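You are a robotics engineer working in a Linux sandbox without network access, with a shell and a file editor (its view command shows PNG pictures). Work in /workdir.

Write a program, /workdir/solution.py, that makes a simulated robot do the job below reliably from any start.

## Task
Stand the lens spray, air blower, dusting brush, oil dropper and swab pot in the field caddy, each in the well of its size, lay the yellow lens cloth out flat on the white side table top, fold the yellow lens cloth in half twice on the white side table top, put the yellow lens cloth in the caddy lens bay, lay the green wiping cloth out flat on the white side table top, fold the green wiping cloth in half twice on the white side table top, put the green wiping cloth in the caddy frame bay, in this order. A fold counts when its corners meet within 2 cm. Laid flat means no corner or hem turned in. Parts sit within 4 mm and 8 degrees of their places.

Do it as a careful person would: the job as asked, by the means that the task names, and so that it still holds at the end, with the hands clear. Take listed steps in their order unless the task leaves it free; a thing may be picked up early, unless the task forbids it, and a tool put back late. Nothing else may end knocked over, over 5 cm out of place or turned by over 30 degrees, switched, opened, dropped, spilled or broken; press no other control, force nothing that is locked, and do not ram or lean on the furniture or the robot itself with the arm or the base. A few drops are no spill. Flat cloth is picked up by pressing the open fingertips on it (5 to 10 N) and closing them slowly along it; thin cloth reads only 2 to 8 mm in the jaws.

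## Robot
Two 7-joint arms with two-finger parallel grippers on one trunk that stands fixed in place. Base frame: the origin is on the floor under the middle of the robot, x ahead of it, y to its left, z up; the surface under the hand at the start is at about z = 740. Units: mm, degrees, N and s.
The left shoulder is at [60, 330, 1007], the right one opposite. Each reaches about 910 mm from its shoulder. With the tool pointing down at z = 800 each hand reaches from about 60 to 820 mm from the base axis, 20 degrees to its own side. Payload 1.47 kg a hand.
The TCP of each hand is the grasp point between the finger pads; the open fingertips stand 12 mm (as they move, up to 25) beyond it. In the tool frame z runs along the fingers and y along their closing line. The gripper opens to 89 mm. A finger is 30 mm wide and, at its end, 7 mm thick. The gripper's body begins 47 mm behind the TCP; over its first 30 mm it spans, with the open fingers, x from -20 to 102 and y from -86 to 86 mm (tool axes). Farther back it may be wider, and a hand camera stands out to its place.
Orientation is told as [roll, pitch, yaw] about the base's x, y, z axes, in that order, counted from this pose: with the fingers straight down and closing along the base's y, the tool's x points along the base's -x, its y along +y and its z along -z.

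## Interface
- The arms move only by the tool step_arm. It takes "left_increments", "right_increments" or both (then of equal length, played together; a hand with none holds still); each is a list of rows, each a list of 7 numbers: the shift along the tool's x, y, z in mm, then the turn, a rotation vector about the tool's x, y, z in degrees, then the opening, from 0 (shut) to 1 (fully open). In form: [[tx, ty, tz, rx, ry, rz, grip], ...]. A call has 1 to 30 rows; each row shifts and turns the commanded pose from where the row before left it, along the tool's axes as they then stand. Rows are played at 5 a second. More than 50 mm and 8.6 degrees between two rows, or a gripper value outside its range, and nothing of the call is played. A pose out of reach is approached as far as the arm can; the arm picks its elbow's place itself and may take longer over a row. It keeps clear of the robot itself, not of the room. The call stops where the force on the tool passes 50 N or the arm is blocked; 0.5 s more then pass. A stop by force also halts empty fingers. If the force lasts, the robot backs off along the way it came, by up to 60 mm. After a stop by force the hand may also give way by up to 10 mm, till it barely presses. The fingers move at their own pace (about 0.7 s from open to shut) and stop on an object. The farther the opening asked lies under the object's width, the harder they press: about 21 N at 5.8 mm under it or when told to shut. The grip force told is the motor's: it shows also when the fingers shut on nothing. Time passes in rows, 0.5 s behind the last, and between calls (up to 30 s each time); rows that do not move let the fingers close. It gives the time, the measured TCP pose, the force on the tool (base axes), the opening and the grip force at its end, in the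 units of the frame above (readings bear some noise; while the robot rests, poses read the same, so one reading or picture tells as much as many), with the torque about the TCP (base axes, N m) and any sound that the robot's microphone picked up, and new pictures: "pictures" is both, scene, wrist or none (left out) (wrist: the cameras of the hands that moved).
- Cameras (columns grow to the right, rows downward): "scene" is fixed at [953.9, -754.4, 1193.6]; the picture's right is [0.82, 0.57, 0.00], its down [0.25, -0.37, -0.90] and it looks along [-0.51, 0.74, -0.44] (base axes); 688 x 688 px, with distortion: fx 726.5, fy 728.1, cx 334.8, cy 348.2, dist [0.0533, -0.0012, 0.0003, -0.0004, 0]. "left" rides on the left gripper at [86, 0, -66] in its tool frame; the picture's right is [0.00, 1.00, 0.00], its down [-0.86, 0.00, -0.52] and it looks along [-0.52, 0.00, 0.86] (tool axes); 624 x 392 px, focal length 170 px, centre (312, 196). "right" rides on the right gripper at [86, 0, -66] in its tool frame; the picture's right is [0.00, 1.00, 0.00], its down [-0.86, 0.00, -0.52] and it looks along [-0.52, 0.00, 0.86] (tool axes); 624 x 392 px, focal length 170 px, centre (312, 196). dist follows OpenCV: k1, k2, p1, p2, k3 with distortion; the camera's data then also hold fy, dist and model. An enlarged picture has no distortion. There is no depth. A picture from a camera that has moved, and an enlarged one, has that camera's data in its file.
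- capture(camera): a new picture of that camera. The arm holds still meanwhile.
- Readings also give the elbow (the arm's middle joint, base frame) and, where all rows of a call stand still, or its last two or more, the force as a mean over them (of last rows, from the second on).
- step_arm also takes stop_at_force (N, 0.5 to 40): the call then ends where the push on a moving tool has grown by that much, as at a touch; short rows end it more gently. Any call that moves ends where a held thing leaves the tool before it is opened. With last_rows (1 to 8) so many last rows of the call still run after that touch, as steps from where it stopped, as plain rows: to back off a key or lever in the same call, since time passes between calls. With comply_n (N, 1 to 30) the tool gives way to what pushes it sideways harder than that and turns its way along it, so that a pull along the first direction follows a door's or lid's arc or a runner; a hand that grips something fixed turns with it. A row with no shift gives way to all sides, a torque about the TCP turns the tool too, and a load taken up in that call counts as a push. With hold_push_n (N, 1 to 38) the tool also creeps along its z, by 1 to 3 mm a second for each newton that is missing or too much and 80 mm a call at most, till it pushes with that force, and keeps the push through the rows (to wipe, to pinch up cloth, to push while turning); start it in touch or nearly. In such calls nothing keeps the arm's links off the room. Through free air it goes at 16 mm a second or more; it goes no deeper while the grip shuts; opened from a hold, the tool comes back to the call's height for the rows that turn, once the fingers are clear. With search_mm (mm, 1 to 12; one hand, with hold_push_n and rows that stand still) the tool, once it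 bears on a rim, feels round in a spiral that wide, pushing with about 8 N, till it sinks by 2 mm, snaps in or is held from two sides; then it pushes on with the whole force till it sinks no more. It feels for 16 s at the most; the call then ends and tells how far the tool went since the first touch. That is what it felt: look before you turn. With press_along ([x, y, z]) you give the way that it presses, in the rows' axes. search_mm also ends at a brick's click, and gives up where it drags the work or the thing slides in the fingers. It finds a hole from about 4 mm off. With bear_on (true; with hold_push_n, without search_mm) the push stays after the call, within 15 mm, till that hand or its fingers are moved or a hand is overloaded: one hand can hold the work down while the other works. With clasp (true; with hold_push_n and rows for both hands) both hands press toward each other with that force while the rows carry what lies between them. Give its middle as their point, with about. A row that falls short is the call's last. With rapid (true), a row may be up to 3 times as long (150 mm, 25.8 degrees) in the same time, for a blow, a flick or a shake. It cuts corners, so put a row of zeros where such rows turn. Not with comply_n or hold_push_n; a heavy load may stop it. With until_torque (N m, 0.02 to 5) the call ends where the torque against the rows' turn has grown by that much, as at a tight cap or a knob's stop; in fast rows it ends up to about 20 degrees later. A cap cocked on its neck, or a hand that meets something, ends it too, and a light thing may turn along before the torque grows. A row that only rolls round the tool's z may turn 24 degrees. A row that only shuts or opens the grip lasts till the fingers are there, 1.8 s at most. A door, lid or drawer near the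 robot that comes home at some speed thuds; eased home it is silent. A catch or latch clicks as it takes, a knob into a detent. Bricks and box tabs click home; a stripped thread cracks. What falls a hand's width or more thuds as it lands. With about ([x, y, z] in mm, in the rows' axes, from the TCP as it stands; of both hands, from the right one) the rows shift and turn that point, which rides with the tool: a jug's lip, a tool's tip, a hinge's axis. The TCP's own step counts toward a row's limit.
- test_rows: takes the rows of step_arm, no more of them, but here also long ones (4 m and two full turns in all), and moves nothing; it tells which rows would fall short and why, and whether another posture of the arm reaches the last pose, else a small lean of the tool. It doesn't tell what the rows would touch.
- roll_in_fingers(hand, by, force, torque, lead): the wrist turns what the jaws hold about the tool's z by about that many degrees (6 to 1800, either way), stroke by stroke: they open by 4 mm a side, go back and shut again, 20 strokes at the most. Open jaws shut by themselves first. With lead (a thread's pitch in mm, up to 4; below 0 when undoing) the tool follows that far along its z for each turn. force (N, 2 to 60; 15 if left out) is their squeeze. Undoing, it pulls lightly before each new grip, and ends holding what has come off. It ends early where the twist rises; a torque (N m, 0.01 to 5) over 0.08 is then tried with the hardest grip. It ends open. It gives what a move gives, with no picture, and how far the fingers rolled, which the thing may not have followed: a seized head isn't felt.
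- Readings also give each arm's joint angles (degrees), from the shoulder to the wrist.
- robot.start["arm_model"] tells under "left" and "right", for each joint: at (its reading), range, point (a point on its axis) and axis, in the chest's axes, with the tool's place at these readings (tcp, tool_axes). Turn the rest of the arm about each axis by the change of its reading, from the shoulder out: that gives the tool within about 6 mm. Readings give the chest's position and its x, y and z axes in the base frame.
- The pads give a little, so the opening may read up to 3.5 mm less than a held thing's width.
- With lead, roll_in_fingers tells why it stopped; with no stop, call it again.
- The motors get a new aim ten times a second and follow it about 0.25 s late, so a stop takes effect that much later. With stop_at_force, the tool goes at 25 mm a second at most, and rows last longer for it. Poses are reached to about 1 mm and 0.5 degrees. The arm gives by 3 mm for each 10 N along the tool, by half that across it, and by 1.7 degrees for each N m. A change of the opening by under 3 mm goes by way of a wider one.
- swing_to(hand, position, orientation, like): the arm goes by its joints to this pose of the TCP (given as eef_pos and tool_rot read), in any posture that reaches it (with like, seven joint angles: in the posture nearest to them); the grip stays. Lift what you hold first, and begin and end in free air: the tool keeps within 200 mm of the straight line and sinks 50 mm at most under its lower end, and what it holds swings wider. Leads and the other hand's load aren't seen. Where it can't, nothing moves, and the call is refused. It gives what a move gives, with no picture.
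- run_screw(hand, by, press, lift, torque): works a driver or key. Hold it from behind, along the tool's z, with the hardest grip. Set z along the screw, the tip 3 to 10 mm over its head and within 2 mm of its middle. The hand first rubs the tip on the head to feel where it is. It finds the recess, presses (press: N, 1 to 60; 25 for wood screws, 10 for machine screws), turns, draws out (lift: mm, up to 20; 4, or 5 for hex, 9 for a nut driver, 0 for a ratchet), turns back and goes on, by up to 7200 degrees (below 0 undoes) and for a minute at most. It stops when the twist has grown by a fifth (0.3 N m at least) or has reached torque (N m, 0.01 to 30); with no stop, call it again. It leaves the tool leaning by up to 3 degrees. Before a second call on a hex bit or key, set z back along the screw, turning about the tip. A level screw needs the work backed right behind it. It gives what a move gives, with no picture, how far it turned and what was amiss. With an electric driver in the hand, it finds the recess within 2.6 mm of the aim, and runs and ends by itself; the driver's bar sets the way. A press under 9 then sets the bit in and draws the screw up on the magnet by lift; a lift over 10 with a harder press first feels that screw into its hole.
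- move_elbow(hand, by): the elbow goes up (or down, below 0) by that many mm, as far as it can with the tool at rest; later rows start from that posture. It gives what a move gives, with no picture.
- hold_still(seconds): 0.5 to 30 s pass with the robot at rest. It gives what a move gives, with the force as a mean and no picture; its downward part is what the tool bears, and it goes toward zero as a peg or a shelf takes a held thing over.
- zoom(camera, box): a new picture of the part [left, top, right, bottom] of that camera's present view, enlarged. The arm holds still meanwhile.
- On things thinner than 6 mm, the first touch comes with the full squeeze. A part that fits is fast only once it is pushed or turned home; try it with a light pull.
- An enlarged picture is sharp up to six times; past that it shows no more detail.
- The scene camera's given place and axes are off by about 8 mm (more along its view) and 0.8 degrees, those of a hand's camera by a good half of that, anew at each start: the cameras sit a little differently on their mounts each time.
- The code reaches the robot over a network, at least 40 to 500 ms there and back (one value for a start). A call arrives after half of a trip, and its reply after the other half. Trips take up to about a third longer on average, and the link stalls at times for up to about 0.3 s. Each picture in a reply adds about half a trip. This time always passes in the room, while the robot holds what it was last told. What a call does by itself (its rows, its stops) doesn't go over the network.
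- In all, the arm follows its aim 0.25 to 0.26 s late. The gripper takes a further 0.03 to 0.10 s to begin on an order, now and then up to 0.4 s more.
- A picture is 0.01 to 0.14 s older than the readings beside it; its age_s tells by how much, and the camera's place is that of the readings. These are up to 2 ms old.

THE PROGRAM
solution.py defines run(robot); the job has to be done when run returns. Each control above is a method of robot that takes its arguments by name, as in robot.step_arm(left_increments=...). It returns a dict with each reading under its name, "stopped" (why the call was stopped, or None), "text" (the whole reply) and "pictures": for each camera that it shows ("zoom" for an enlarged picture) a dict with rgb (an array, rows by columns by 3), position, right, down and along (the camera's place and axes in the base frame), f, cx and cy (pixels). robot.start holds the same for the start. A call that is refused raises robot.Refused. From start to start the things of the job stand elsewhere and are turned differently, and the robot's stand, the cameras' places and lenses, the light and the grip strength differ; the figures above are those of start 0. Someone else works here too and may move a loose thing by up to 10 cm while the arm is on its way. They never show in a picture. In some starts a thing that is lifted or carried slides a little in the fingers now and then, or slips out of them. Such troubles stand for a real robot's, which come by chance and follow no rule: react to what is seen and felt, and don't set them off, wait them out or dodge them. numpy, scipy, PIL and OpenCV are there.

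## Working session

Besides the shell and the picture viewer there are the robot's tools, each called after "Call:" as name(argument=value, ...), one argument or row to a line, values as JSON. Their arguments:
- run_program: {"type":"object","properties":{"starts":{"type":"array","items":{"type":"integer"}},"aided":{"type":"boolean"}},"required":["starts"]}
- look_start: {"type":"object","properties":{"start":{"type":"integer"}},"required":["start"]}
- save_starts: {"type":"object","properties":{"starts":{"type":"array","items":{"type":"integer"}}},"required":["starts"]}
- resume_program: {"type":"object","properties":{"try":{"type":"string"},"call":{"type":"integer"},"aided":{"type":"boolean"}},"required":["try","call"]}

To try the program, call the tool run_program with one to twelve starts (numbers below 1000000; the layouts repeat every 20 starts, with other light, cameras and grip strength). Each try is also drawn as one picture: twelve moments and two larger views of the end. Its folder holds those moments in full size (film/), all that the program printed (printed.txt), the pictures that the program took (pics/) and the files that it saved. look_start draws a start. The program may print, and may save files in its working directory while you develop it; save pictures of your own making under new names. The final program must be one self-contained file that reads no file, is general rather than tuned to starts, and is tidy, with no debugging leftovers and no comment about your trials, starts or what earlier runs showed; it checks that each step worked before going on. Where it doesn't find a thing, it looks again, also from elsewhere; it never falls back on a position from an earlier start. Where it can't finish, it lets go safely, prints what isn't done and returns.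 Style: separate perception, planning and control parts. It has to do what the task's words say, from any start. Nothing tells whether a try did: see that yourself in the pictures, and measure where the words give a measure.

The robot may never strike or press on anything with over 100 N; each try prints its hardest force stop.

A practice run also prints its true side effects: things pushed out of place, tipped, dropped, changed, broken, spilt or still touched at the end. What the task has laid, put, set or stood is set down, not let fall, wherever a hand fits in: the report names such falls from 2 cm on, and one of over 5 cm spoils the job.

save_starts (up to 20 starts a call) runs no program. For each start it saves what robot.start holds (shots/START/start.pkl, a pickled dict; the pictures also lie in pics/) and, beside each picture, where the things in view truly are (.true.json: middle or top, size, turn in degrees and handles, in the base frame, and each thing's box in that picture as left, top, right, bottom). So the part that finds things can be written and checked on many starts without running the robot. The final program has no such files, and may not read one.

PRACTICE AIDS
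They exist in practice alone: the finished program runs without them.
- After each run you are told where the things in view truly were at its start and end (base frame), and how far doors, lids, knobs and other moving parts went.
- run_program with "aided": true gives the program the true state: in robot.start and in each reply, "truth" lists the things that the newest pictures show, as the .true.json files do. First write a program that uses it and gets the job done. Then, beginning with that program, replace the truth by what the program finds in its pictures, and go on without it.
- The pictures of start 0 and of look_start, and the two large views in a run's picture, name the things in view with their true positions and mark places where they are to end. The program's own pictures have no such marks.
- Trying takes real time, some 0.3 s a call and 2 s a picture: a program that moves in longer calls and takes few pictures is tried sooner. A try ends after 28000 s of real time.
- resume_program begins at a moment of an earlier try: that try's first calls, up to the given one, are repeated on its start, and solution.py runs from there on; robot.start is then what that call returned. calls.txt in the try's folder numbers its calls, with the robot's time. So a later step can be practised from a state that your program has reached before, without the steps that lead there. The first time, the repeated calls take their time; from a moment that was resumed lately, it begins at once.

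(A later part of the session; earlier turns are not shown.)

```bash
cd /workdir; ls; wc -l src/*.py dev/*.py; cat src/a_common.py src/f_arms.py
```

```text
dev
pics
runs
shots
solution.py
src
start0
viz
   161 src/a_common.py
   193 src/b_view.py
   273 src/c_things.py
   128 src/d_cloth.py
   347 src/e_plan.py
   180 src/e_plan2.py
   181 src/f_arms.py
   342 src/g_tools.py
   238 src/h_cloths.py
    31 src/i_job.py
    50 dev/base.py
     4 dev/build.py
    42 dev/cal_test.py
    25 dev/cl0.py
    68 dev/cl1.py
   188 dev/cl2.py
    82 dev/ctl.py
    23 dev/data.py
     9 dev/ed.py
    59 dev/exp.py
    40 dev/fake.py
    15 dev/grip_test.py
    61 dev/harness.py
    19 dev/ik.py
     9 dev/io_.py
    32 dev/items0.py
     9 dev/jl.py
    56 dev/lab.py
     4 dev/last.py
     4 dev/lib.py
    19 dev/off.py
    29 dev/ortho.py
    21 dev/prof_test.py
    20 dev/replay.py
    29 dev/rs.py
    15 dev/seq.py
    13 dev/sheet.py
     8 dev/show.py
    24 dev/t_cal.py
     9 dev/t_held.py
    15 dev/t_things.py
    35 dev/wells_test.py
     6 dev/whole.py
  3116 total
"""Packs the field caddy: five tools into their wells, two cloths laid flat, folded and stowed.

The file has four parts: what is known beforehand, perception, planning and control. The job
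itself, which strings them together, comes last. Units are mm, degrees, N and s, in the base frame.
"""
import functools
import itertools
import re
from collections import namedtuple

import cv2
import numpy as np
from scipy import ndimage
from scipy.optimize import least_squares, minimize
from scipy.spatial.transform import Rotation

# ======================================================================================
# Known shapes and small helpers
# ======================================================================================

HANDS = ("left", "right")
SHOULDER = {"left": np.array([60.0, 330.0, 1007.0]), "right": np.array([60.0, -330.0, 1007.0])}
FULL_GAP = 89.0
UP = np.array([0.0, 0.0, 1.0])
TOOL_AT_ZERO = np.diag([-1.0, 1.0, -1.0])

# The hand cameras, in tool axes.
CAMERA_PLACE = np.array([86.0, 0.0, -66.0])
CAMERA_AXES = np.array([[0.0, 1.0, 0.0], [-0.856, 0.0, -0.518], [-0.518, 0.0, 0.856]]).T
CAMERA_FOCAL, PICTURE_SIZE = 170.0, np.array([624.0, 392.0])

TABLE_Z = 740.0
TABLE_SIZE = np.array([570.0, 763.0])

# The caddy, in its own frame: x along it toward the wells, heights over the table.
CADDY_SIZE = np.array([456.0, 182.0])
CADDY_FLOOR, CADDY_RIM, CADDY_WALL = 4.0, 30.0, 34.0
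BAY_SIZE = np.array([162.0, 176.0])

# profile: (height, radius) from the foot up; paint: (up to this height, colour);
# well: its middle in the caddy; hold: height of the TCP and how far it stays behind the axis;
# width: between the jaws; balance: the height at which it is taken when it has fallen over.
Tool = namedtuple("Tool", "name profile paint well well_radius hold width balance")
TOOLS = (
    Tool("lens spray", ((0, 16), (67, 16), (75, 9.5), (85, 9.5), (85.1, 6.5), (99, 6.5)),
         ((28, "white"), (58, "sky"), (99, "white")), (128.0, 0.0), 17.0, (62.0, 8.0), 32.0, 45.0),
    Tool("air blower", ((0, 19), (28, 19), (44, 22), (56, 22), (70, 17), (78, 6), (118, 2)),
         ((78, "red"), (118, "dark")), (192.0, 43.0), 20.0, (62.0, 8.0), 44.0, 48.0),
    Tool("dusting brush", ((0, 12), (58, 12), (82, 14.5), (88, 10), (90, 4)),
         ((46, "tan"), (58, "white"), (90, "dark")), (128.0, 60.0), 13.0, (59.0, 14.0), 24.0, 40.0),
    Tool("oil dropper", ((0, 8), (42, 8), (45, 5), (54, 5), (54.1, 2.5), (64, 1.6)),
         ((45, "orange"), (64, "dark")), (128.0, -60.0), 9.0, (58.0, 3.0), 16.0, 34.0),
    Tool("swab pot", ((0, 24), (68, 24), (68.1, 25), (80, 25)),
         ((68, "blue"), (80, "white")), (192.0, -43.0), 25.0, (75.0, 5.0), 50.0, 45.0),
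)

# bay: its middle in the caddy.
Cloth = namedtuple("Cloth", "name colour bay")
CLOTHS = (Cloth("yellow lens cloth", "yellow", (-144.0, 0.0)),
          Cloth("green wiping cloth", "green", (21.0, 0.0)))
CLOTH_SIDE = 253.0

# A hand's pose: the TCP, the bearing of its camera side, the fingers' lean toward that side, and
# their lean to the left of it.
Pose = namedtuple("Pose", "pos heading tilt roll", defaults=(0.0,))


class Trouble(Exception):
    """A step cannot be finished."""


def pose_at(xy, z, *angles):
    return Pose(at_height(xy, z), *(float(angle) for angle in (*angles, 0, 0)[:3]))


def raised(pose, z):
    return pose_at(pose.pos, z, *pose[1:])


def shifted_by(pose, shift):
    return pose_at(pose.pos[:2] + shift, pose.pos[2], *pose[1:])


def wrap(angle):
    return (angle + 180.0) % 360.0 - 180.0


def toward(angle):
    return np.array([np.cos(np.radians(angle)), np.sin(np.radians(angle))])


def bearing(vector):
    return float(np.degrees(np.arctan2(vector[1], vector[0])))


def turned(angle):
    """The matrix of a turn in the table's plane."""
    c, s = toward(angle)
    return np.array([[c, -s], [s, c]])


def length(vector):
    return np.linalg.norm(vector, axis=-1)


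def unit(vector):
    return vector / np.maximum(length(vector), 1e-9)[..., None]


def at_height(xy, z):
    xy = np.asarray(xy, float)[..., :2]
    return np.concatenate([xy, np.full(xy.shape[:-1] + (1,), float(z))], axis=-1)


def box_corners(size):
    return np.array([[1, 1], [-1, 1], [-1, -1], [1, -1]]) * np.asarray(size, float) / 2


def tool_axes(heading, tilt, roll=0.0):
    return Rotation.from_euler("ZYX", [heading, -tilt, 180.0 + roll], degrees=True).as_matrix()


def read_pose(reply, hand):
    """The measured TCP and tool axes of a hand."""
    spin = Rotation.from_euler("xyz", reply[hand + "_tool_rot"], degrees=True).as_matrix()
    return np.array(reply[hand + "_eef_pos"], float), spin @ TOOL_AT_ZERO


def fingertip(gap):
    """How far the fingertips stand beyond the TCP at this opening."""
    return float(np.sqrt(55.0 ** 2 - (gap / 2 - 9.0) ** 2) - 30.0)


def gripper_boxes(gap):
    """The gripper as boxes (low corner, high corner) in tool axes; the first four are fingers."""
    half, tip = gap / 2, fingertip(gap)
    boxes = []
    for x, y0, y1, z0, z1 in ((15, half, half + 7, tip - 10, tip),
                              (16, half, half + 14, tip - 42, tip - 10),
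                              (16, half - 3, half + 34, tip - 72, tip - 40),
                              (8, 0, half + 42, -100, tip - 60)):
        boxes += [((-x, y0, z0), (x, y1, z1)), ((-x, -y1, z0), (x, -y0, z1))]
    boxes += [((-22, -54, -80), (22, 54, -47)), ((-38, -54, -150), (38, 54, -80)),
              ((-60, -22, -122), (-30, 22, -78)), ((70, -16, -100), (108, 16, -62)),
              ((-45, -45, -260), (45, 45, -150))]
    return np.array(boxes, float)


class Frame:
    """A place and turn in the table's plane."""

    def __init__(self, origin, angle):
        self.origin, self.angle = np.array(origin, float), float(angle)

    def to_base(self, local):
        return self.origin + np.asarray(local, float) @ turned(self.angle).T

    def to_local(self, xy):
        return (np.asarray(xy, float)[..., :2] - self.origin) @ turned(self.angle)


# ======================================================================================
# Control: the arms
# ======================================================================================

ROW_SHIFT, ROW_TURN, ROWS_A_CALL = 48.0, 8.3, 30
LEFT_LEAN = (22.0, 56.0)  # keeps the left elbow away from the wall beside the table


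class Arms:
    """Moves the hands from Pose to Pose and takes their cameras' pictures."""

    def __init__(self, robot):
        self.robot, self.reply = robot, robot.start
        self.models = {hand: ArmModel(robot.start, hand) for hand in HANDS}
        self.mounts = {hand: np.zeros(6) for hand in HANDS}
        self.gap = {hand: FULL_GAP for hand in HANDS}
        self.aim, self.pose = {}, {}
        for hand in HANDS:
            self._take_reading(hand)

    def _take_reading(self, hand):
        """Goes on from where the hand is measured to be. The wrist joint tells the heading's lap."""
        pos, axes = self.aim[hand] = read_pose(self.reply, hand)
        wrist = self.joints(hand)[6] * (1 if hand == "left" else -1)
        about = bearing(pos - SHOULDER[hand]) + wrist
        heading, dip, roll = Rotation.from_matrix(axes).as_euler("ZYX", degrees=True)
        self.pose[hand] = Pose(pos, about + wrap(heading - about), -dip, wrap(roll - 180.0))

    def _follow_reading(self, hand):
        """Keeps the believed command near the readings, so that small misses don't add up."""
        (pos, axes), (read_pos, read_axes) = self.aim[hand], read_pose(self.reply, hand)
        turn = Rotation.from_matrix(axes.T @ read_axes).as_rotvec()
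        if length(read_pos - pos) > 8.0 or length(turn) > np.radians(3.0):
            self._take_reading(hand)
        else:
            self.aim[hand] = (pos + 0.25 * (read_pos - pos),
                              axes @ Rotation.from_rotvec(0.25 * turn).as_matrix())

    def position(self, hand):
        return np.array(self.reply[hand + "_eef_pos"], float)

    def lifted(self, hand, z):
        """The hand's present pose, raised to this height if it is lower; a long arm draws back for it."""
        pose = raised(self.pose[hand], max(self.pose[hand].pos[2], z))
        back = 5 * unit((SHOULDER[hand] - pose.pos)[:2])
        while 0 < reach_margin(hand, shifted_by(pose, back)) - reach_margin(hand, pose) and reach_margin(hand, pose) < 8:
            pose = shifted_by(pose, back)
        return pose

    def force(self, hand):
        return np.array(self.reply[hand + "_force"], float)

    def joints(self, hand):
        return np.array(self.reply[hand + "_joint angles"], float)

    def opening(self, hand):
        return float(self.reply[hand + "_finger_gap"])

    def play(self, tracks, **options):
        """Plays equally long lists of (Pose, gap), one for each hand. Gives the reason of a stop, if any."""
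        while any(tracks.values()):
            count, rows = ROWS_A_CALL, {}
            if "left" in tracks:
                count = self._mind_left_elbow([pose for pose, _ in tracks["left"][:count]])
            for hand, track in tracks.items():
                pos, axes = self.aim[hand]
                rows[hand + "_increments"] = []
                for pose, gap in track[:count]:
                    shift = axes.T @ (pose.pos - pos)
                    turn = Rotation.from_matrix(axes.T @ tool_axes(*pose[1:]))
                    turn = turn.as_rotvec(degrees=True)
                    shift *= min(1.0, ROW_SHIFT / max(length(shift), 1e-9))
                    turn *= min(1.0, ROW_TURN / max(length(turn), 1e-9))
                    rows[hand + "_increments"].append(np.r_[shift, turn, gap / FULL_GAP].tolist())
                    pos = pos + axes @ shift
                    axes = axes @ Rotation.from_rotvec(turn, degrees=True).as_matrix()
                self.aim[hand], self.pose[hand], self.gap[hand] = (pos, axes), pose, gap
            self.reply = self.robot.step_arm(**rows, **options)
            fell_short = re.search(r"out of reach.*?row (\d+)", self.reply["text"])
            count = int(fell_short[1]) if fell_short else count
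            for hand in tracks:
                if self.reply["stopped"] or fell_short or "hold_push_n" in options:
                    self._take_reading(hand)
                else:
                    self._follow_reading(hand)
            if self.reply["stopped"]:
                return self.reply["stopped"]
            tracks = {hand: track[count:] for hand, track in tracks.items()}
        return None

    def follow(self, routes, gap=None, step=44.0, eased=False, rest=0, **options):
        """Takes each hand through its list of poses, in step with the other one."""
        keys = np.array([[np.hstack(pose) for pose in (self.pose[hand], *route)]
                         for hand, route in routes.items()])
        legs = np.diff(keys, axis=1)
        effort = np.maximum(length(legs[..., :3]) / step, length(legs[..., 3:]) / 7.8).max(axis=0)
        if eased:
            marks = np.r_[0.0, np.cumsum(effort + 1e-6)]
            count = int(np.ceil(marks[-1] * np.pi / 2))
            times = marks[-1] * (1 - np.cos(np.pi * np.arange(1, count + 1) / count)) / 2
        else:
            marks = np.r_[0.0, np.cumsum(np.maximum(np.ceil(effort), 1))]
            times = np.arange(1, marks[-1] + 1)
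        times = np.r_[times, [marks[-1]] * rest]
        tracks = {}
        for hand, key in zip(routes, keys):
            states = np.array([np.interp(times, marks, column) for column in key.T]).T
            opening = self.gap[hand] if gap is None else gap
            tracks[hand] = [(Pose(state[:3], *state[3:]), opening) for state in states]
        return self.play(tracks, **options)

    def go(self, hand, *poses, **options):
        return self.follow({hand: poses}, **options)

    def set_gaps(self, hands, gap, rows=1, **options):
        """Opens or shuts the fingers evenly over so many rows."""
        return self.play({hand: [(self.pose[hand], float(value))
                                 for value in np.linspace(self.gap[hand], gap, rows + 1)[1:]]
                          for hand in hands}, **options)

    def reached(self, hand, pose, within=6.0):
        return length(self.position(hand) - pose.pos) < within

    def _mind_left_elbow(self, poses):
        """Sets the left elbow so that it keeps its lean; gives for how many of these poses it will."""
        low, high = LEFT_LEAN
        for may_set in (True, False):
            leans = self.models["left"].leans_along(self.joints("left"), poses)
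            strays = (leans < min(low, leans[0] - 3)) | (leans > max(high, leans[0] + 3))
            if not strays.any():
                return len(poses)
            if may_set:
                self.lean_elbow("left", np.clip(leans[0] + (low + high - leans.min() - leans.max()) / 2,
                                                low + 3, high - 3))
        return max(int(strays.argmax()) - 1, 2)

    def lean_elbow(self, hand, goal):
        model, angles = self.models[hand], self.joints(hand)
        overturned = hand == "left" and angles[1] > 0 and angles[0] > 0
        if overturned:
            angles = wrap(angles * (1, -1, 1, 1, 1, 1, 1) + (180, 0, 180, 0, 0, 0, 0))
        lean, wanted = model.lean(angles), model.with_lean(angles, goal)
        if lean < 10 or overturned: note('  lean', hand, lean, goal, model.lean(wanted), overturned)
        if lean < 10 or overturned:
            self._swing(hand, wanted)
        elif abs(lean - model.lean(wanted)) > 4:
            elbows = [model.links(each)[0][3] for each in (angles, wanted)]
            self.reply = self.robot.move_elbow(hand=hand, by=float(elbows[1][2] - elbows[0][2]))

    def untwist_right_arm(self):
        """Brings the right arm back to its plain posture if it has begun to wind up. Needs free air."""
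        angles, pose = self.joints("right"), self.pose["right"]
        ahead = bearing(pose.pos - SHOULDER["right"])
        if abs(self.models["right"].lean(angles)) > 12 or max(abs(angles[2]), abs(angles[4])) > 70:
            note('  untwist', angles)
            self._swing("right", np.array([ahead, 0, 0, 120, 0, 70, ahead - pose.heading]))

    def _swing(self, hand, like):
        try:
            self.reply = self.robot.swing_to(hand=hand, position=self.reply[hand + "_eef_pos"],
                                             orientation=self.reply[hand + "_tool_rot"],
                                             like=like.tolist())
        except self.robot.Refused:
            return
        self._take_reading(hand)

    def views(self):
        """The hand pictures that came with the last reply."""
        return [View(picture, hand, self.reply, self.mounts)
                for hand, picture in self.reply["pictures"].items() if hand in HANDS]

    def look(self, hand, points=None):
        """A new picture of a hand's camera, enlarged to frame the points if any are given."""
        if points is None:
            picture = self.robot.capture(camera=hand)["pictures"][hand]
        else:
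            box = framing_box(*read_pose(self.reply, hand), points)
            picture = self.robot.zoom(camera=hand, box=box)["pictures"]["zoom"]
        return View(picture, hand, self.reply, self.mounts)
```

```bash
cd /workdir; cat src/e_plan2.py src/h_cloths.py
```

```text
# ======================================================================================
# Planning: the cloths' ways
# ======================================================================================

LAID_Z = 772.0  # the TCP's height with shut fingertips just over the table
CORNER_GAP = 32.0

# Where a hand pinches: its pose, the jaws' gap, and the way toward the finger that stays in place.
Pinch = namedtuple("Pinch", "pose gap anchor")
# Where a cloth was let go last, and where pinches have come up empty since.
Memory = namedtuple("Memory", "held missed")


def pinch_at(xy, heading, gap, anchor=(0.0, 0.0), floor=0.0):
    return Pinch(pose_at(xy, TABLE_Z + floor + fingertip(gap) + 7, heading), gap, np.array(anchor))


def lane_place(scene, past=0.0, least=-np.inf):
    """A place in the free strip beside the caddy, along which the cloths are laid: so far past the
    table's near edge, and at least so far ahead of the robot."""
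    caddy_side = scene.caddy.to_base(box_corners(CADDY_SIZE))[:, 1].max()
    near_edge = scene.table.to_base((-TABLE_SIZE[0] / 2, 0))[0]
    return np.array([max(near_edge + past, least), caddy_side + 162])


def within_reach(hand, pose, tilts=(0, 10, -10, 20, -20, 30, -30, 40)):
    """The pose, tilted by as little more as brings it within reach, or else nearest to that."""
    return max((pose._replace(tilt=pose.tilt + tilt) for tilt in tilts),
               key=lambda trial: min(reach_margin(hand, trial), 8))


def pinches_near(hand, outline, tip, line, heading, margin, scene):
    """The pinch nearest to a tip that has both fingertips on the cloth, the inner one along `line`
    from the outer one: at each tilt at which the hand can get there, the most upright first."""
    finger = (CORNER_GAP / 2 + 3.5) * toward(line)
    spots = outline.points[length(outline.points - tip) < 70]
    spots = spots[(np.minimum(outline.depth(spots + finger), outline.depth(spots - finger)) >= margin)
                  & over_table(scene.table, spots, 25)]
    if not len(spots):
        return []
    spot = spots[length(spots - tip).argmin()]
    if spot[1] > scene.table.origin[1] + TABLE_SIZE[1] / 2 - 95:
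        return []
    in_caddy = (abs(scene.caddy.to_local(spot)) < CADDY_SIZE / 2).all()
    pinch, blocks = pinch_at(spot, heading, CORNER_GAP, toward(line), CADDY_FLOOR * in_caddy), scene.blocks()
    poses = [pinch.pose._replace(tilt=tilt) for tilt in (0, 10, -10, 20, -20, 30, -30)]
    return [pinch._replace(pose=pose) for pose in poses
            if reach_margin(hand, pose) >= 8 and clearance(pose, CORNER_GAP, blocks) >= 6]


def is_near(tip, places):
    return any(length(tip.place - place) < 55 for place in places)


def tip_worth(tip, memory):
    """The log of the odds that a tip is a corner that can be pinched."""
    return np.log(tip.likely + 0.02) - sum(1.5 * is_near(tip, [place]) for place in memory.missed)


def pair_worth(outline, a, b, memory):
    """The log of the odds that two tips are neighbouring corners; less if they have just been held."""
    span, along = length(a.place - b.place), unit(b.place - a.place)
    across = (outline.points[::7] - a.place) @ turned(90) @ along
    beyond = min((across > 8).mean(), (across < -8).mean())
    facing = max(a.inward @ along, -b.inward @ along)
    again = is_near(a, memory.held) and is_near(b, memory.held)
    return (tip_worth(a, memory) + tip_worth(b, memory) + (min(span, CLOTH_SIDE) - 165) / 60 - again
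            - 0.3 * max(span - CLOTH_SIDE - 8, 0) - 8 * beyond - 5 * max(facing - 0.87, 0))


def trails_toward_robot(outline, left, right):
    """Whether a cloth held at these places trails toward the robot once the hands stand side by side."""
    return (outline.middle - left) @ turned(90) @ (left - right) > 0


def plan_pair(outline, scene, memory, luck):
    """A Pinch for each hand, at the two tips by which the cloth is best hung out, or None."""
    heaped, choices = outline.area < 0.5 * CLOTH_SIDE ** 2, []
    for left, right in itertools.permutations(outline.tips(), 2):
        heading, worth = wrap(bearing(left.place - right.place) - 90), pair_worth(outline, left, right, memory)
        if abs(heading) < 110 and length(left.place - right.place) > 130 and (worth > -1.6 or not heaped):
            worth += trails_toward_robot(outline, left.place, right.place) - abs(heading) / 250
            choices.append((worth + luck(), heading, left.place, right.place))
    for worth, heading, left, right in sorted(choices, key=lambda choice: -choice[0]):
        options = [pinches_near(hand, outline, tip, heading + side, heading, 13 if heaped else 9, scene)
                   for hand, tip, side in (("left", left, -90), ("right", right, 90))]
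        for pair in sorted(itertools.product(*options), key=lambda two: sum(one.pose.tilt ** 2 for one in two)):
            if arms_apart({hand: pinch.pose for hand, pinch in zip(HANDS, pair)}):
                note('  pair', left, right, worth, 'best', max(c[0] for c in choices), 'h', heading, [p.pose.tilt for p in pair])
                return dict(zip(HANDS, pair))
    return None


def plan_single(outline, scene, memory, luck):
    """A Pinch for one hand, at a tip of the cloth if one can be got at, else farther in, or None."""
    tips = sorted(outline.tips(), key=lambda tip: is_near(tip, memory.held) - tip_worth(tip, memory) - luck())
    inner = sorted(outline.points[::max(outline.area // 12, 1)], key=lambda _: luck())
    for tip in tips + [Tip(place, outline.middle - place, 0.0) for place in inner]:
        for turn, hand in itertools.product((0, 45, -45, 90), HANDS):
            line = bearing(tip.inward) + turn
            heading = easy_heading(hand, tip.place, line + 90, 180)
            for pinch in pinches_near(hand, outline, tip.place, line, heading, 13, scene):
                note('  single', hand, tip.place)
                return {hand: pinch}
    return None


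def carried(poses, middle, z, turn=0.0, span=None, tilted=0.0):
    """The poses of hands that hold a cloth, moved together to have their middle there, turned, set
    this far apart, and left with this share of their tilt. Close hands lean their wrists apart."""
    centre = np.mean([pose.pos[:2] for pose in poses.values()], axis=0)
    moved = {}
    for hand, pose in poses.items():
        arm, heading = turned(turn) @ (pose.pos[:2] - centre), pose.heading + turn
        arm = arm if span is None else unit(arm) * span / 2
        roll = -unit(arm) @ toward(heading + 90) * (1 - tilted) * np.clip((80 - length(arm)) / 3, 0, 12)
        moved[hand] = within_reach(hand, pose_at(middle + arm, z, heading, tilted * pose.tilt, roll))
    return moved


def edge_run(scene, drop, end):
    """The places and heights by which a cloth that hangs `drop` under the TCP is let down beside the
    table and drawn up over its edge, to `end` past that. The edge combs its corners out behind it."""
    low = TABLE_Z + drop - 70
    stations = ((-35, TABLE_Z + drop + 50), (-35, low), (20, max(low - 40, 805)), (0.75 * drop, 793), (end, LAID_Z - 2))
    return [(lane_place(scene, past), z) for past, z in stations]


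def homeward_run(scene):
    """The places and heights by which a hanging cloth is laid toward the robot. The run begins nearly
    level, so that the hem is drawn out behind."""
    end = lane_place(scene, 30, 345)
    stations = ((700 - end[0], 1040), (700 - end[0], 995), (265, 965), (40, 785), (0, LAID_Z - 2))
    return [(end + (before, 0), z) for before, z in stations]


def plan_halving(outline):
    """Pinches at the middles of a flat cloth's left and right edges."""
    middles = outline.edge_middles()
    left, right = middles[middles[:, 1].argmax()], middles[middles[:, 1].argmin()]
    inward, heading = 14.0 * unit(right - left), bearing(left - right)
    return {"left": pinch_at(left + inward, heading, 34.0), "right": pinch_at(right - inward, heading, 34.0)}


def plan_quartering(outline):
    """A wide pinch at the middle of a halved cloth's fold, which lies on its far side."""
    fold = max(outline.edge_middles(), key=lambda middle: middle[0])
    inward = unit(outline.box.mean(axis=0) - fold)
    return {"right": pinch_at(fold + 13 * inward, bearing(-inward), 62.0)}


def plan_clamping(outline, gap):
    """A pinch with a finger on each side of a quartered cloth's loose corners, which face the robot."""
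    tip, inward = outline.corner_toward(toward(180))
    return {"right": pinch_at(tip + 5 * inward, bearing(inward), gap)}


def run_to(end, way, stations):
    """Poses on the way to an end pose, at stations given as (distance before the end, height)."""
    return [raised(shifted_by(end, -before * toward(way)), z) for before, z in stations]


def plan_quarter_run(scene, pose):
    """The lift that tips the pinched fold up, so that the corners hang together, and the run that then
    lays the cloth down, with the hand sideways to it."""
    lift = [pose_at(pose.pos[:2] - back * toward(pose.heading), z, pose.heading, tilt) for back, z, tilt in
            ((0, 783, 12), (8, 813, 32), (30, 853, 55), (55, 893, 70), (65, 960, 70))]
    run = [pose_at(place, max(z, 774), 90, 57) for place, z in edge_run(scene, 175, 260)]
    return lift + [run[0]._replace(pos=at_height(lane_place(scene, 100), 965))], run


def plan_bay_run(scene, cloth, pose):
    """The lift by the loose corners, and the run that lays the cloth along the diagonal of its bay."""
    way = scene.caddy.angle - 47
    lift = run_to(pose, pose.heading + 180, ((30, 830), (110, 945), (110, 1000)))
    run = run_to(pose_at(scene.caddy.to_base(cloth.bay) + 73 * toward(way), 0, way + 180), way,
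                 ((170, 1000), (170, 970), (165, 935), (135, 895), (20, 795), (0, 776)))
    return lift + run[:2], run[2:]


# ======================================================================================
# Control: laying out, folding and stowing the cloths
# ======================================================================================

FOLDING_TRIES, LAYING_TRIES = 4, 12


class ClothWork:
    """Every move hangs a cloth from the fingers and lays it down along a slope, so that it trails flat."""

    def __init__(self, arms, lookout):
        self.arms, self.lookout, self.scene = arms, lookout, lookout.scene
        self.random = np.random.default_rng(0)
        self.place, self.missed = None, []

    def stow(self, cloth):
        """Lays a cloth flat, folds it twice and puts it in its bay; begins anew where a step miscarries."""
        self.place = self.scene.heaps.pop(cloth).frame.origin
        outline = self.look(cloth)
        for _ in range(FOLDING_TRIES):
            outline = self.lay_flat(cloth, outline)
            for step, worked in ((self.halve, Outline.is_halved), (self.quarter, Outline.is_quartered),
                                 (self.even_corners, Outline.is_quartered),
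                                 (self.put_in_bay, lambda seen: self.in_bay(cloth, seen))):
                outline, done = self.attempt(cloth, step, outline)
                note('STEP', step.__name__, done, worked(outline))
                if not (done and worked(outline)):
                    break
            else:
                return
        raise Trouble(f"the {cloth.name} did not keep its folds")

    def look(self, cloth):
        outline = self.lookout.cloth_outline(cloth, self.place)
        self.place = outline.middle
        note('SEEN', cloth.colour, outline.area, outline.size, outline.corner_gaps(), true_state(cloth), spreads(cloth))
        return outline

    def attempt(self, cloth, step, outline):
        """Does a step, again if its pinch came up empty. Gives the new outline and whether it was done."""
        for _ in range(3):
            done = step(cloth, outline)
            outline = self.look(cloth)
            if done:
                break
        return outline, done

    def lay_flat(self, cloth, outline):
        """Hangs the cloth out by two corners, or draws it out by one to bare some, until it lies flat."""
        memory, stuck = Memory([], []), True
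        for count in range(LAYING_TRIES):

            def luck():
                return self.random.uniform(0.0, np.clip(0.3 * (count - 5), 0.01, 1.0))

            pair = not stuck and plan_pair(outline, self.scene, memory, luck)
            pinches = pair or plan_single(outline, self.scene, memory, luck)
            if pinches is None:
                raise Trouble(f"the {cloth.name} lies out of reach")
            if not self.pinch(pinches):
                memory.missed.extend(pinches[hand].pose.pos[:2] for hand in self.missed)
                outline = self.look(cloth)
                continue
            memory = Memory((self.hang_out if pair else self.draw_out)(outline, pinches), [])
            before, outline = outline, self.look(cloth)
            if outline.is_flat():
                return outline
            stuck = bool(pair) and outline.area < min(0.6 * CLOTH_SIDE ** 2, 1.12 * before.area)
        raise Trouble(f"the {cloth.name} could not be laid flat")

    def empty(self, hands):
        return [hand for hand in hands if self.arms.opening(hand) < 0.85]

    def held(self, hands):
        return {hand: self.arms.pose[hand] for hand in hands}

    def move(self, *keys, **options):
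        """Takes the hands through these sets of poses, and on to the last if the cloth slips on the way."""
        routes = {hand: [key[hand] for key in keys] for hand in keys[0]}
        for _ in range(3):
            stopped = self.arms.follow(routes, eased=True, **options)
            if not stopped or "left the tool" not in stopped:
                return
            routes = {hand: route[-1:] for hand, route in routes.items()}

    def press_on(self, pinches, push, lean=None):
        """Sets the open fingertips down, the right elbow at this lean. False if the hands don't get there."""
        arms, gap = self.arms, next(iter(pinches.values())).gap
        if len(pinches) == 1:
            self.lookout.free_hand(*pinches)
        arms.follow({hand: [arms.lifted(hand, 900), within_reach(hand, raised(pinch.pose, 900))]
                     for hand, pinch in pinches.items()}, gap=gap)
        if lean is not None:
            arms.lean_elbow("right", lean)
        arms.follow({hand: [raised(pinch.pose, 810), raised(pinch.pose, 790), pinch.pose]
                     for hand, pinch in pinches.items()}, rest=1)
        if not all(arms.reached(hand, pinch.pose) for hand, pinch in pinches.items()):
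            note('  not reached', [arms.position(hand) - pinch.pose.pos for hand, pinch in pinches.items()])
            return False
        arms.set_gaps(pinches, gap, 3, hold_push_n=push)
        return True

    def pinch(self, pinches, push=7.0, lean=None):
        """Gathers cloth between the fingers. False, and up again, unless each hand has got some."""
        arms, gap, self.missed = self.arms, next(iter(pinches.values())).gap, list(pinches)
        if not self.press_on(pinches, push, lean):
            return False
        gaps = [*np.linspace(gap, 8, int(gap / 5) + 1)[1:], 0.0, 0.0, 0.0, 0.0]
        arms.play({hand: [(shifted_by(arms.pose[hand], pinch.anchor * (gap - max(each, 2)) / 2), each)
                          for each in gaps] for hand, pinch in pinches.items()}, hold_push_n=push)
        if max(map(arms.opening, pinches)) > 5.5:
            note('  late', [arms.opening(hand) for hand in pinches])
            arms.set_gaps(pinches, 0.0, 4, hold_push_n=push / 2)
        note('  pinched', [(arms.opening(hand), arms.position(hand)) for hand in pinches])
        self.missed = self.empty(pinches)
        if not self.missed:
            return True
        note('  not pinched')
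        self.release(pinches, gap)
        return False

    def release(self, hands, gap, spread=0.0):
        """Opens the fingers and lifts them. With spread 1, only the outer fingers of two hands move."""
        arms, poses = self.arms, self.held(hands)
        middle = np.mean([pose.pos[:2] for pose in poses.values()], axis=0)
        note('  release', [(arms.opening(hand), arms.position(hand)) for hand in hands])
        arms.play({hand: [(shifted_by(pose, spread * unit(pose.pos[:2] - middle) * each / 2), each)
                          for each in (gap / 3, gap * 2 / 3, gap, gap)] for hand, pose in poses.items()})
        arms.follow({hand: [raised(arms.pose[hand], arms.pose[hand].pos[2] + 50)] for hand in hands}, step=25)

    def pat(self, pose):
        """Presses down, with the shut fingers of the right hand, what they have just gathered."""
        self.arms.go("right", raised(pose, 815), raised(pose, 795), gap=0.0, rest=2)
        self.arms.go("right", raised(pose, 762), stop_at_force=4.0)
        self.arms.go("right", raised(pose, 830))

    def draw_out(self, outline, pinches):
        """Lifts a heap by one tip and lays it, tip first, across the lane. Gives where that ends up."""
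        (hand, pinch), near = next(iter(pinches.items())), lane_place(self.scene, 30, 310)
        start, end = near + (((10, 200), (260, -80)) if hand == "left" else ((20, -100), (270, 60)))
        while reach_margin(hand, pose_at(end, 820, bearing(end - SHOULDER[hand][:2]))) < 25:
            start, end = start - (10, 0), end - (10, 0)
        poses = self.held(pinches)
        heading = pinch.pose.heading + bearing(start - end) - bearing(pinch.anchor)
        turn = easy_heading(hand, (start + end) / 2, heading) - poses[hand].heading
        self.move(carried(poses, (poses[hand].pos[:2] + outline.middle) / 2, max(900, poses[hand].pos[2])),
                  carried(poses, (outline.middle + start) / 2, 1060, turn / 2),
                  carried(poses, start, 1130, turn), rest=1)
        self.move(carried(poses, start + 0.1 * (end - start), 1090, turn),
                  carried(poses, end + 0.1 * (start - end), 790, turn), carried(poses, end, LAID_Z, turn))
        self.release(pinches, CORNER_GAP)
        self.place = (start + end) / 2
        return [end]

    def hang_out(self, outline, pinches):
        """Lifts a cloth by two tips, draws the hem between them taut and lays it along the lane.
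        Gives where they end up."""
        arms, poses = self.arms, self.held(HANDS)
        left, right = (poses[hand].pos[:2] for hand in HANDS)
        middle, turn = (left + right) / 2, wrap(90 - bearing(left - right))
        away = trails_toward_robot(outline, left, right)
        run = edge_run(self.scene, 235, 300) if away else homeward_run(self.scene)
        start = lane_place(self.scene, 60, 340) if away else run[0][0]
        self.move(carried(poses, (middle + outline.middle) / 2, 880, 0.2 * turn, tilted=1.0),
                  carried(poses, middle + 0.7 * (start - middle), 1020, 0.7 * turn, tilted=0.6),
                  carried(poses, start, 1040, turn), rest=2)
        taut = carried(poses, start, 1040, turn, max(230, length(left - right)))
        arms.follow({hand: [pose] for hand, pose in taut.items()}, step=3, stop_at_force=2.0)
        span = length((arms.position("left") - arms.position("right"))[:2]) - 6
        note('  span', length(left - right), span, turn, 'away' if away else 'home', [arms.opening(hand) for hand in HANDS])
        holding = [hand for hand in HANDS if hand not in self.empty(HANDS)]
        if len(holding) == 1:
            self.lookout.free_hand(*holding)
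            return self.draw_out(outline, {hand: pinches[hand] for hand in holding})
        self.move(*(carried(poses, place + (0, max(span / 2 - 90, 0)), z, turn, span) for place, z in run))
        held = [arms.position(hand)[:2] for hand in HANDS]
        self.release(HANDS, CORNER_GAP, spread=1.0)
        self.place = run[-1][0] + 110 * unit(start - run[-1][0])
        return held

    def halve(self, cloth, outline):
        """Lifts the cloth by its middle line, so that its halves hang together, and lays it down."""
        if not self.pinch(plan_halving(outline)):
            return False
        poses, run = self.held(HANDS), edge_run(self.scene, 140, max(220, 545 - lane_place(self.scene)[0]))
        left, right = (poses[hand].pos[:2] for hand in HANDS)
        middle, turn = (left + right) / 2, wrap(90 - bearing(left - right))
        self.move(carried(poses, middle, 850), carried(poses, middle, 930, turn / 2),
                  carried(poses, *run[0], turn), step=36, rest=2)
        self.move(*(carried(poses, place, z, turn) for place, z in run[1:]), step=36)
        self.release(HANDS, 20.0)
        self.place = run[-1][0] - (60, 0)
        return True

    def quarter(self, cloth, outline):
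        """Lifts the halved cloth by the middle of its fold and lays it down with its corners trailing."""
        if not self.pinch(plan_quartering(outline), push=8.0, lean=30.0):
            return False
        self.place = self.lay_along(*plan_quarter_run(self.scene, self.arms.pose["right"])) + (-70, 20)
        return True

    def even_corners(self, cloth, outline):
        """Nudges the quartered cloth's loose corners together from both sides."""
        pinches = plan_clamping(outline, 80.0)
        note('  tip', pinches['right'].pose, corners(cloth).mean(0))
        if not self.press_on(pinches, 3.0):
            return False
        self.arms.set_gaps(pinches, 24.0, 10, hold_push_n=3.0)
        self.release(pinches, 80.0)
        note('  unpatted', true_now(self.arms, cloth))
        self.pat(pinches["right"].pose)
        return True

    def put_in_bay(self, cloth, outline):
        """Lifts the quartered cloth by its four loose corners, which so stay together, into its bay."""
        pinches = plan_clamping(outline, 70.0)
        note('  tip', pinches['right'].pose, corners(cloth).mean(0))
        if not self.pinch(pinches, push=4.0):
            return False
        lift, run = plan_bay_run(self.scene, cloth, self.arms.pose["right"])
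        self.lay_along(lift, run)
        note('  unpatted', true_now(self.arms, cloth))
        self.pat(shifted_by(run[-1], 8 * toward(run[-1].heading)))
        self.place = self.scene.caddy.to_base(cloth.bay)
        return True

    def lay_along(self, lift, run):
        """Lifts what the right hand holds, lets it settle, lays it down and lets go. Gives the place."""
        self.move(*({"right": pose} for pose in lift), rest=3)
        self.move(*({"right": pose} for pose in run), step=32)
        self.release(["right"], 18.0)
        return run[-1].pos[:2]

    def in_bay(self, cloth, outline):
        inside = abs(self.scene.caddy.to_local(outline.rim) - cloth.bay) < BAY_SIZE / 2 + 10
        return bool(inside.all()) and outline.is_quartered()
```

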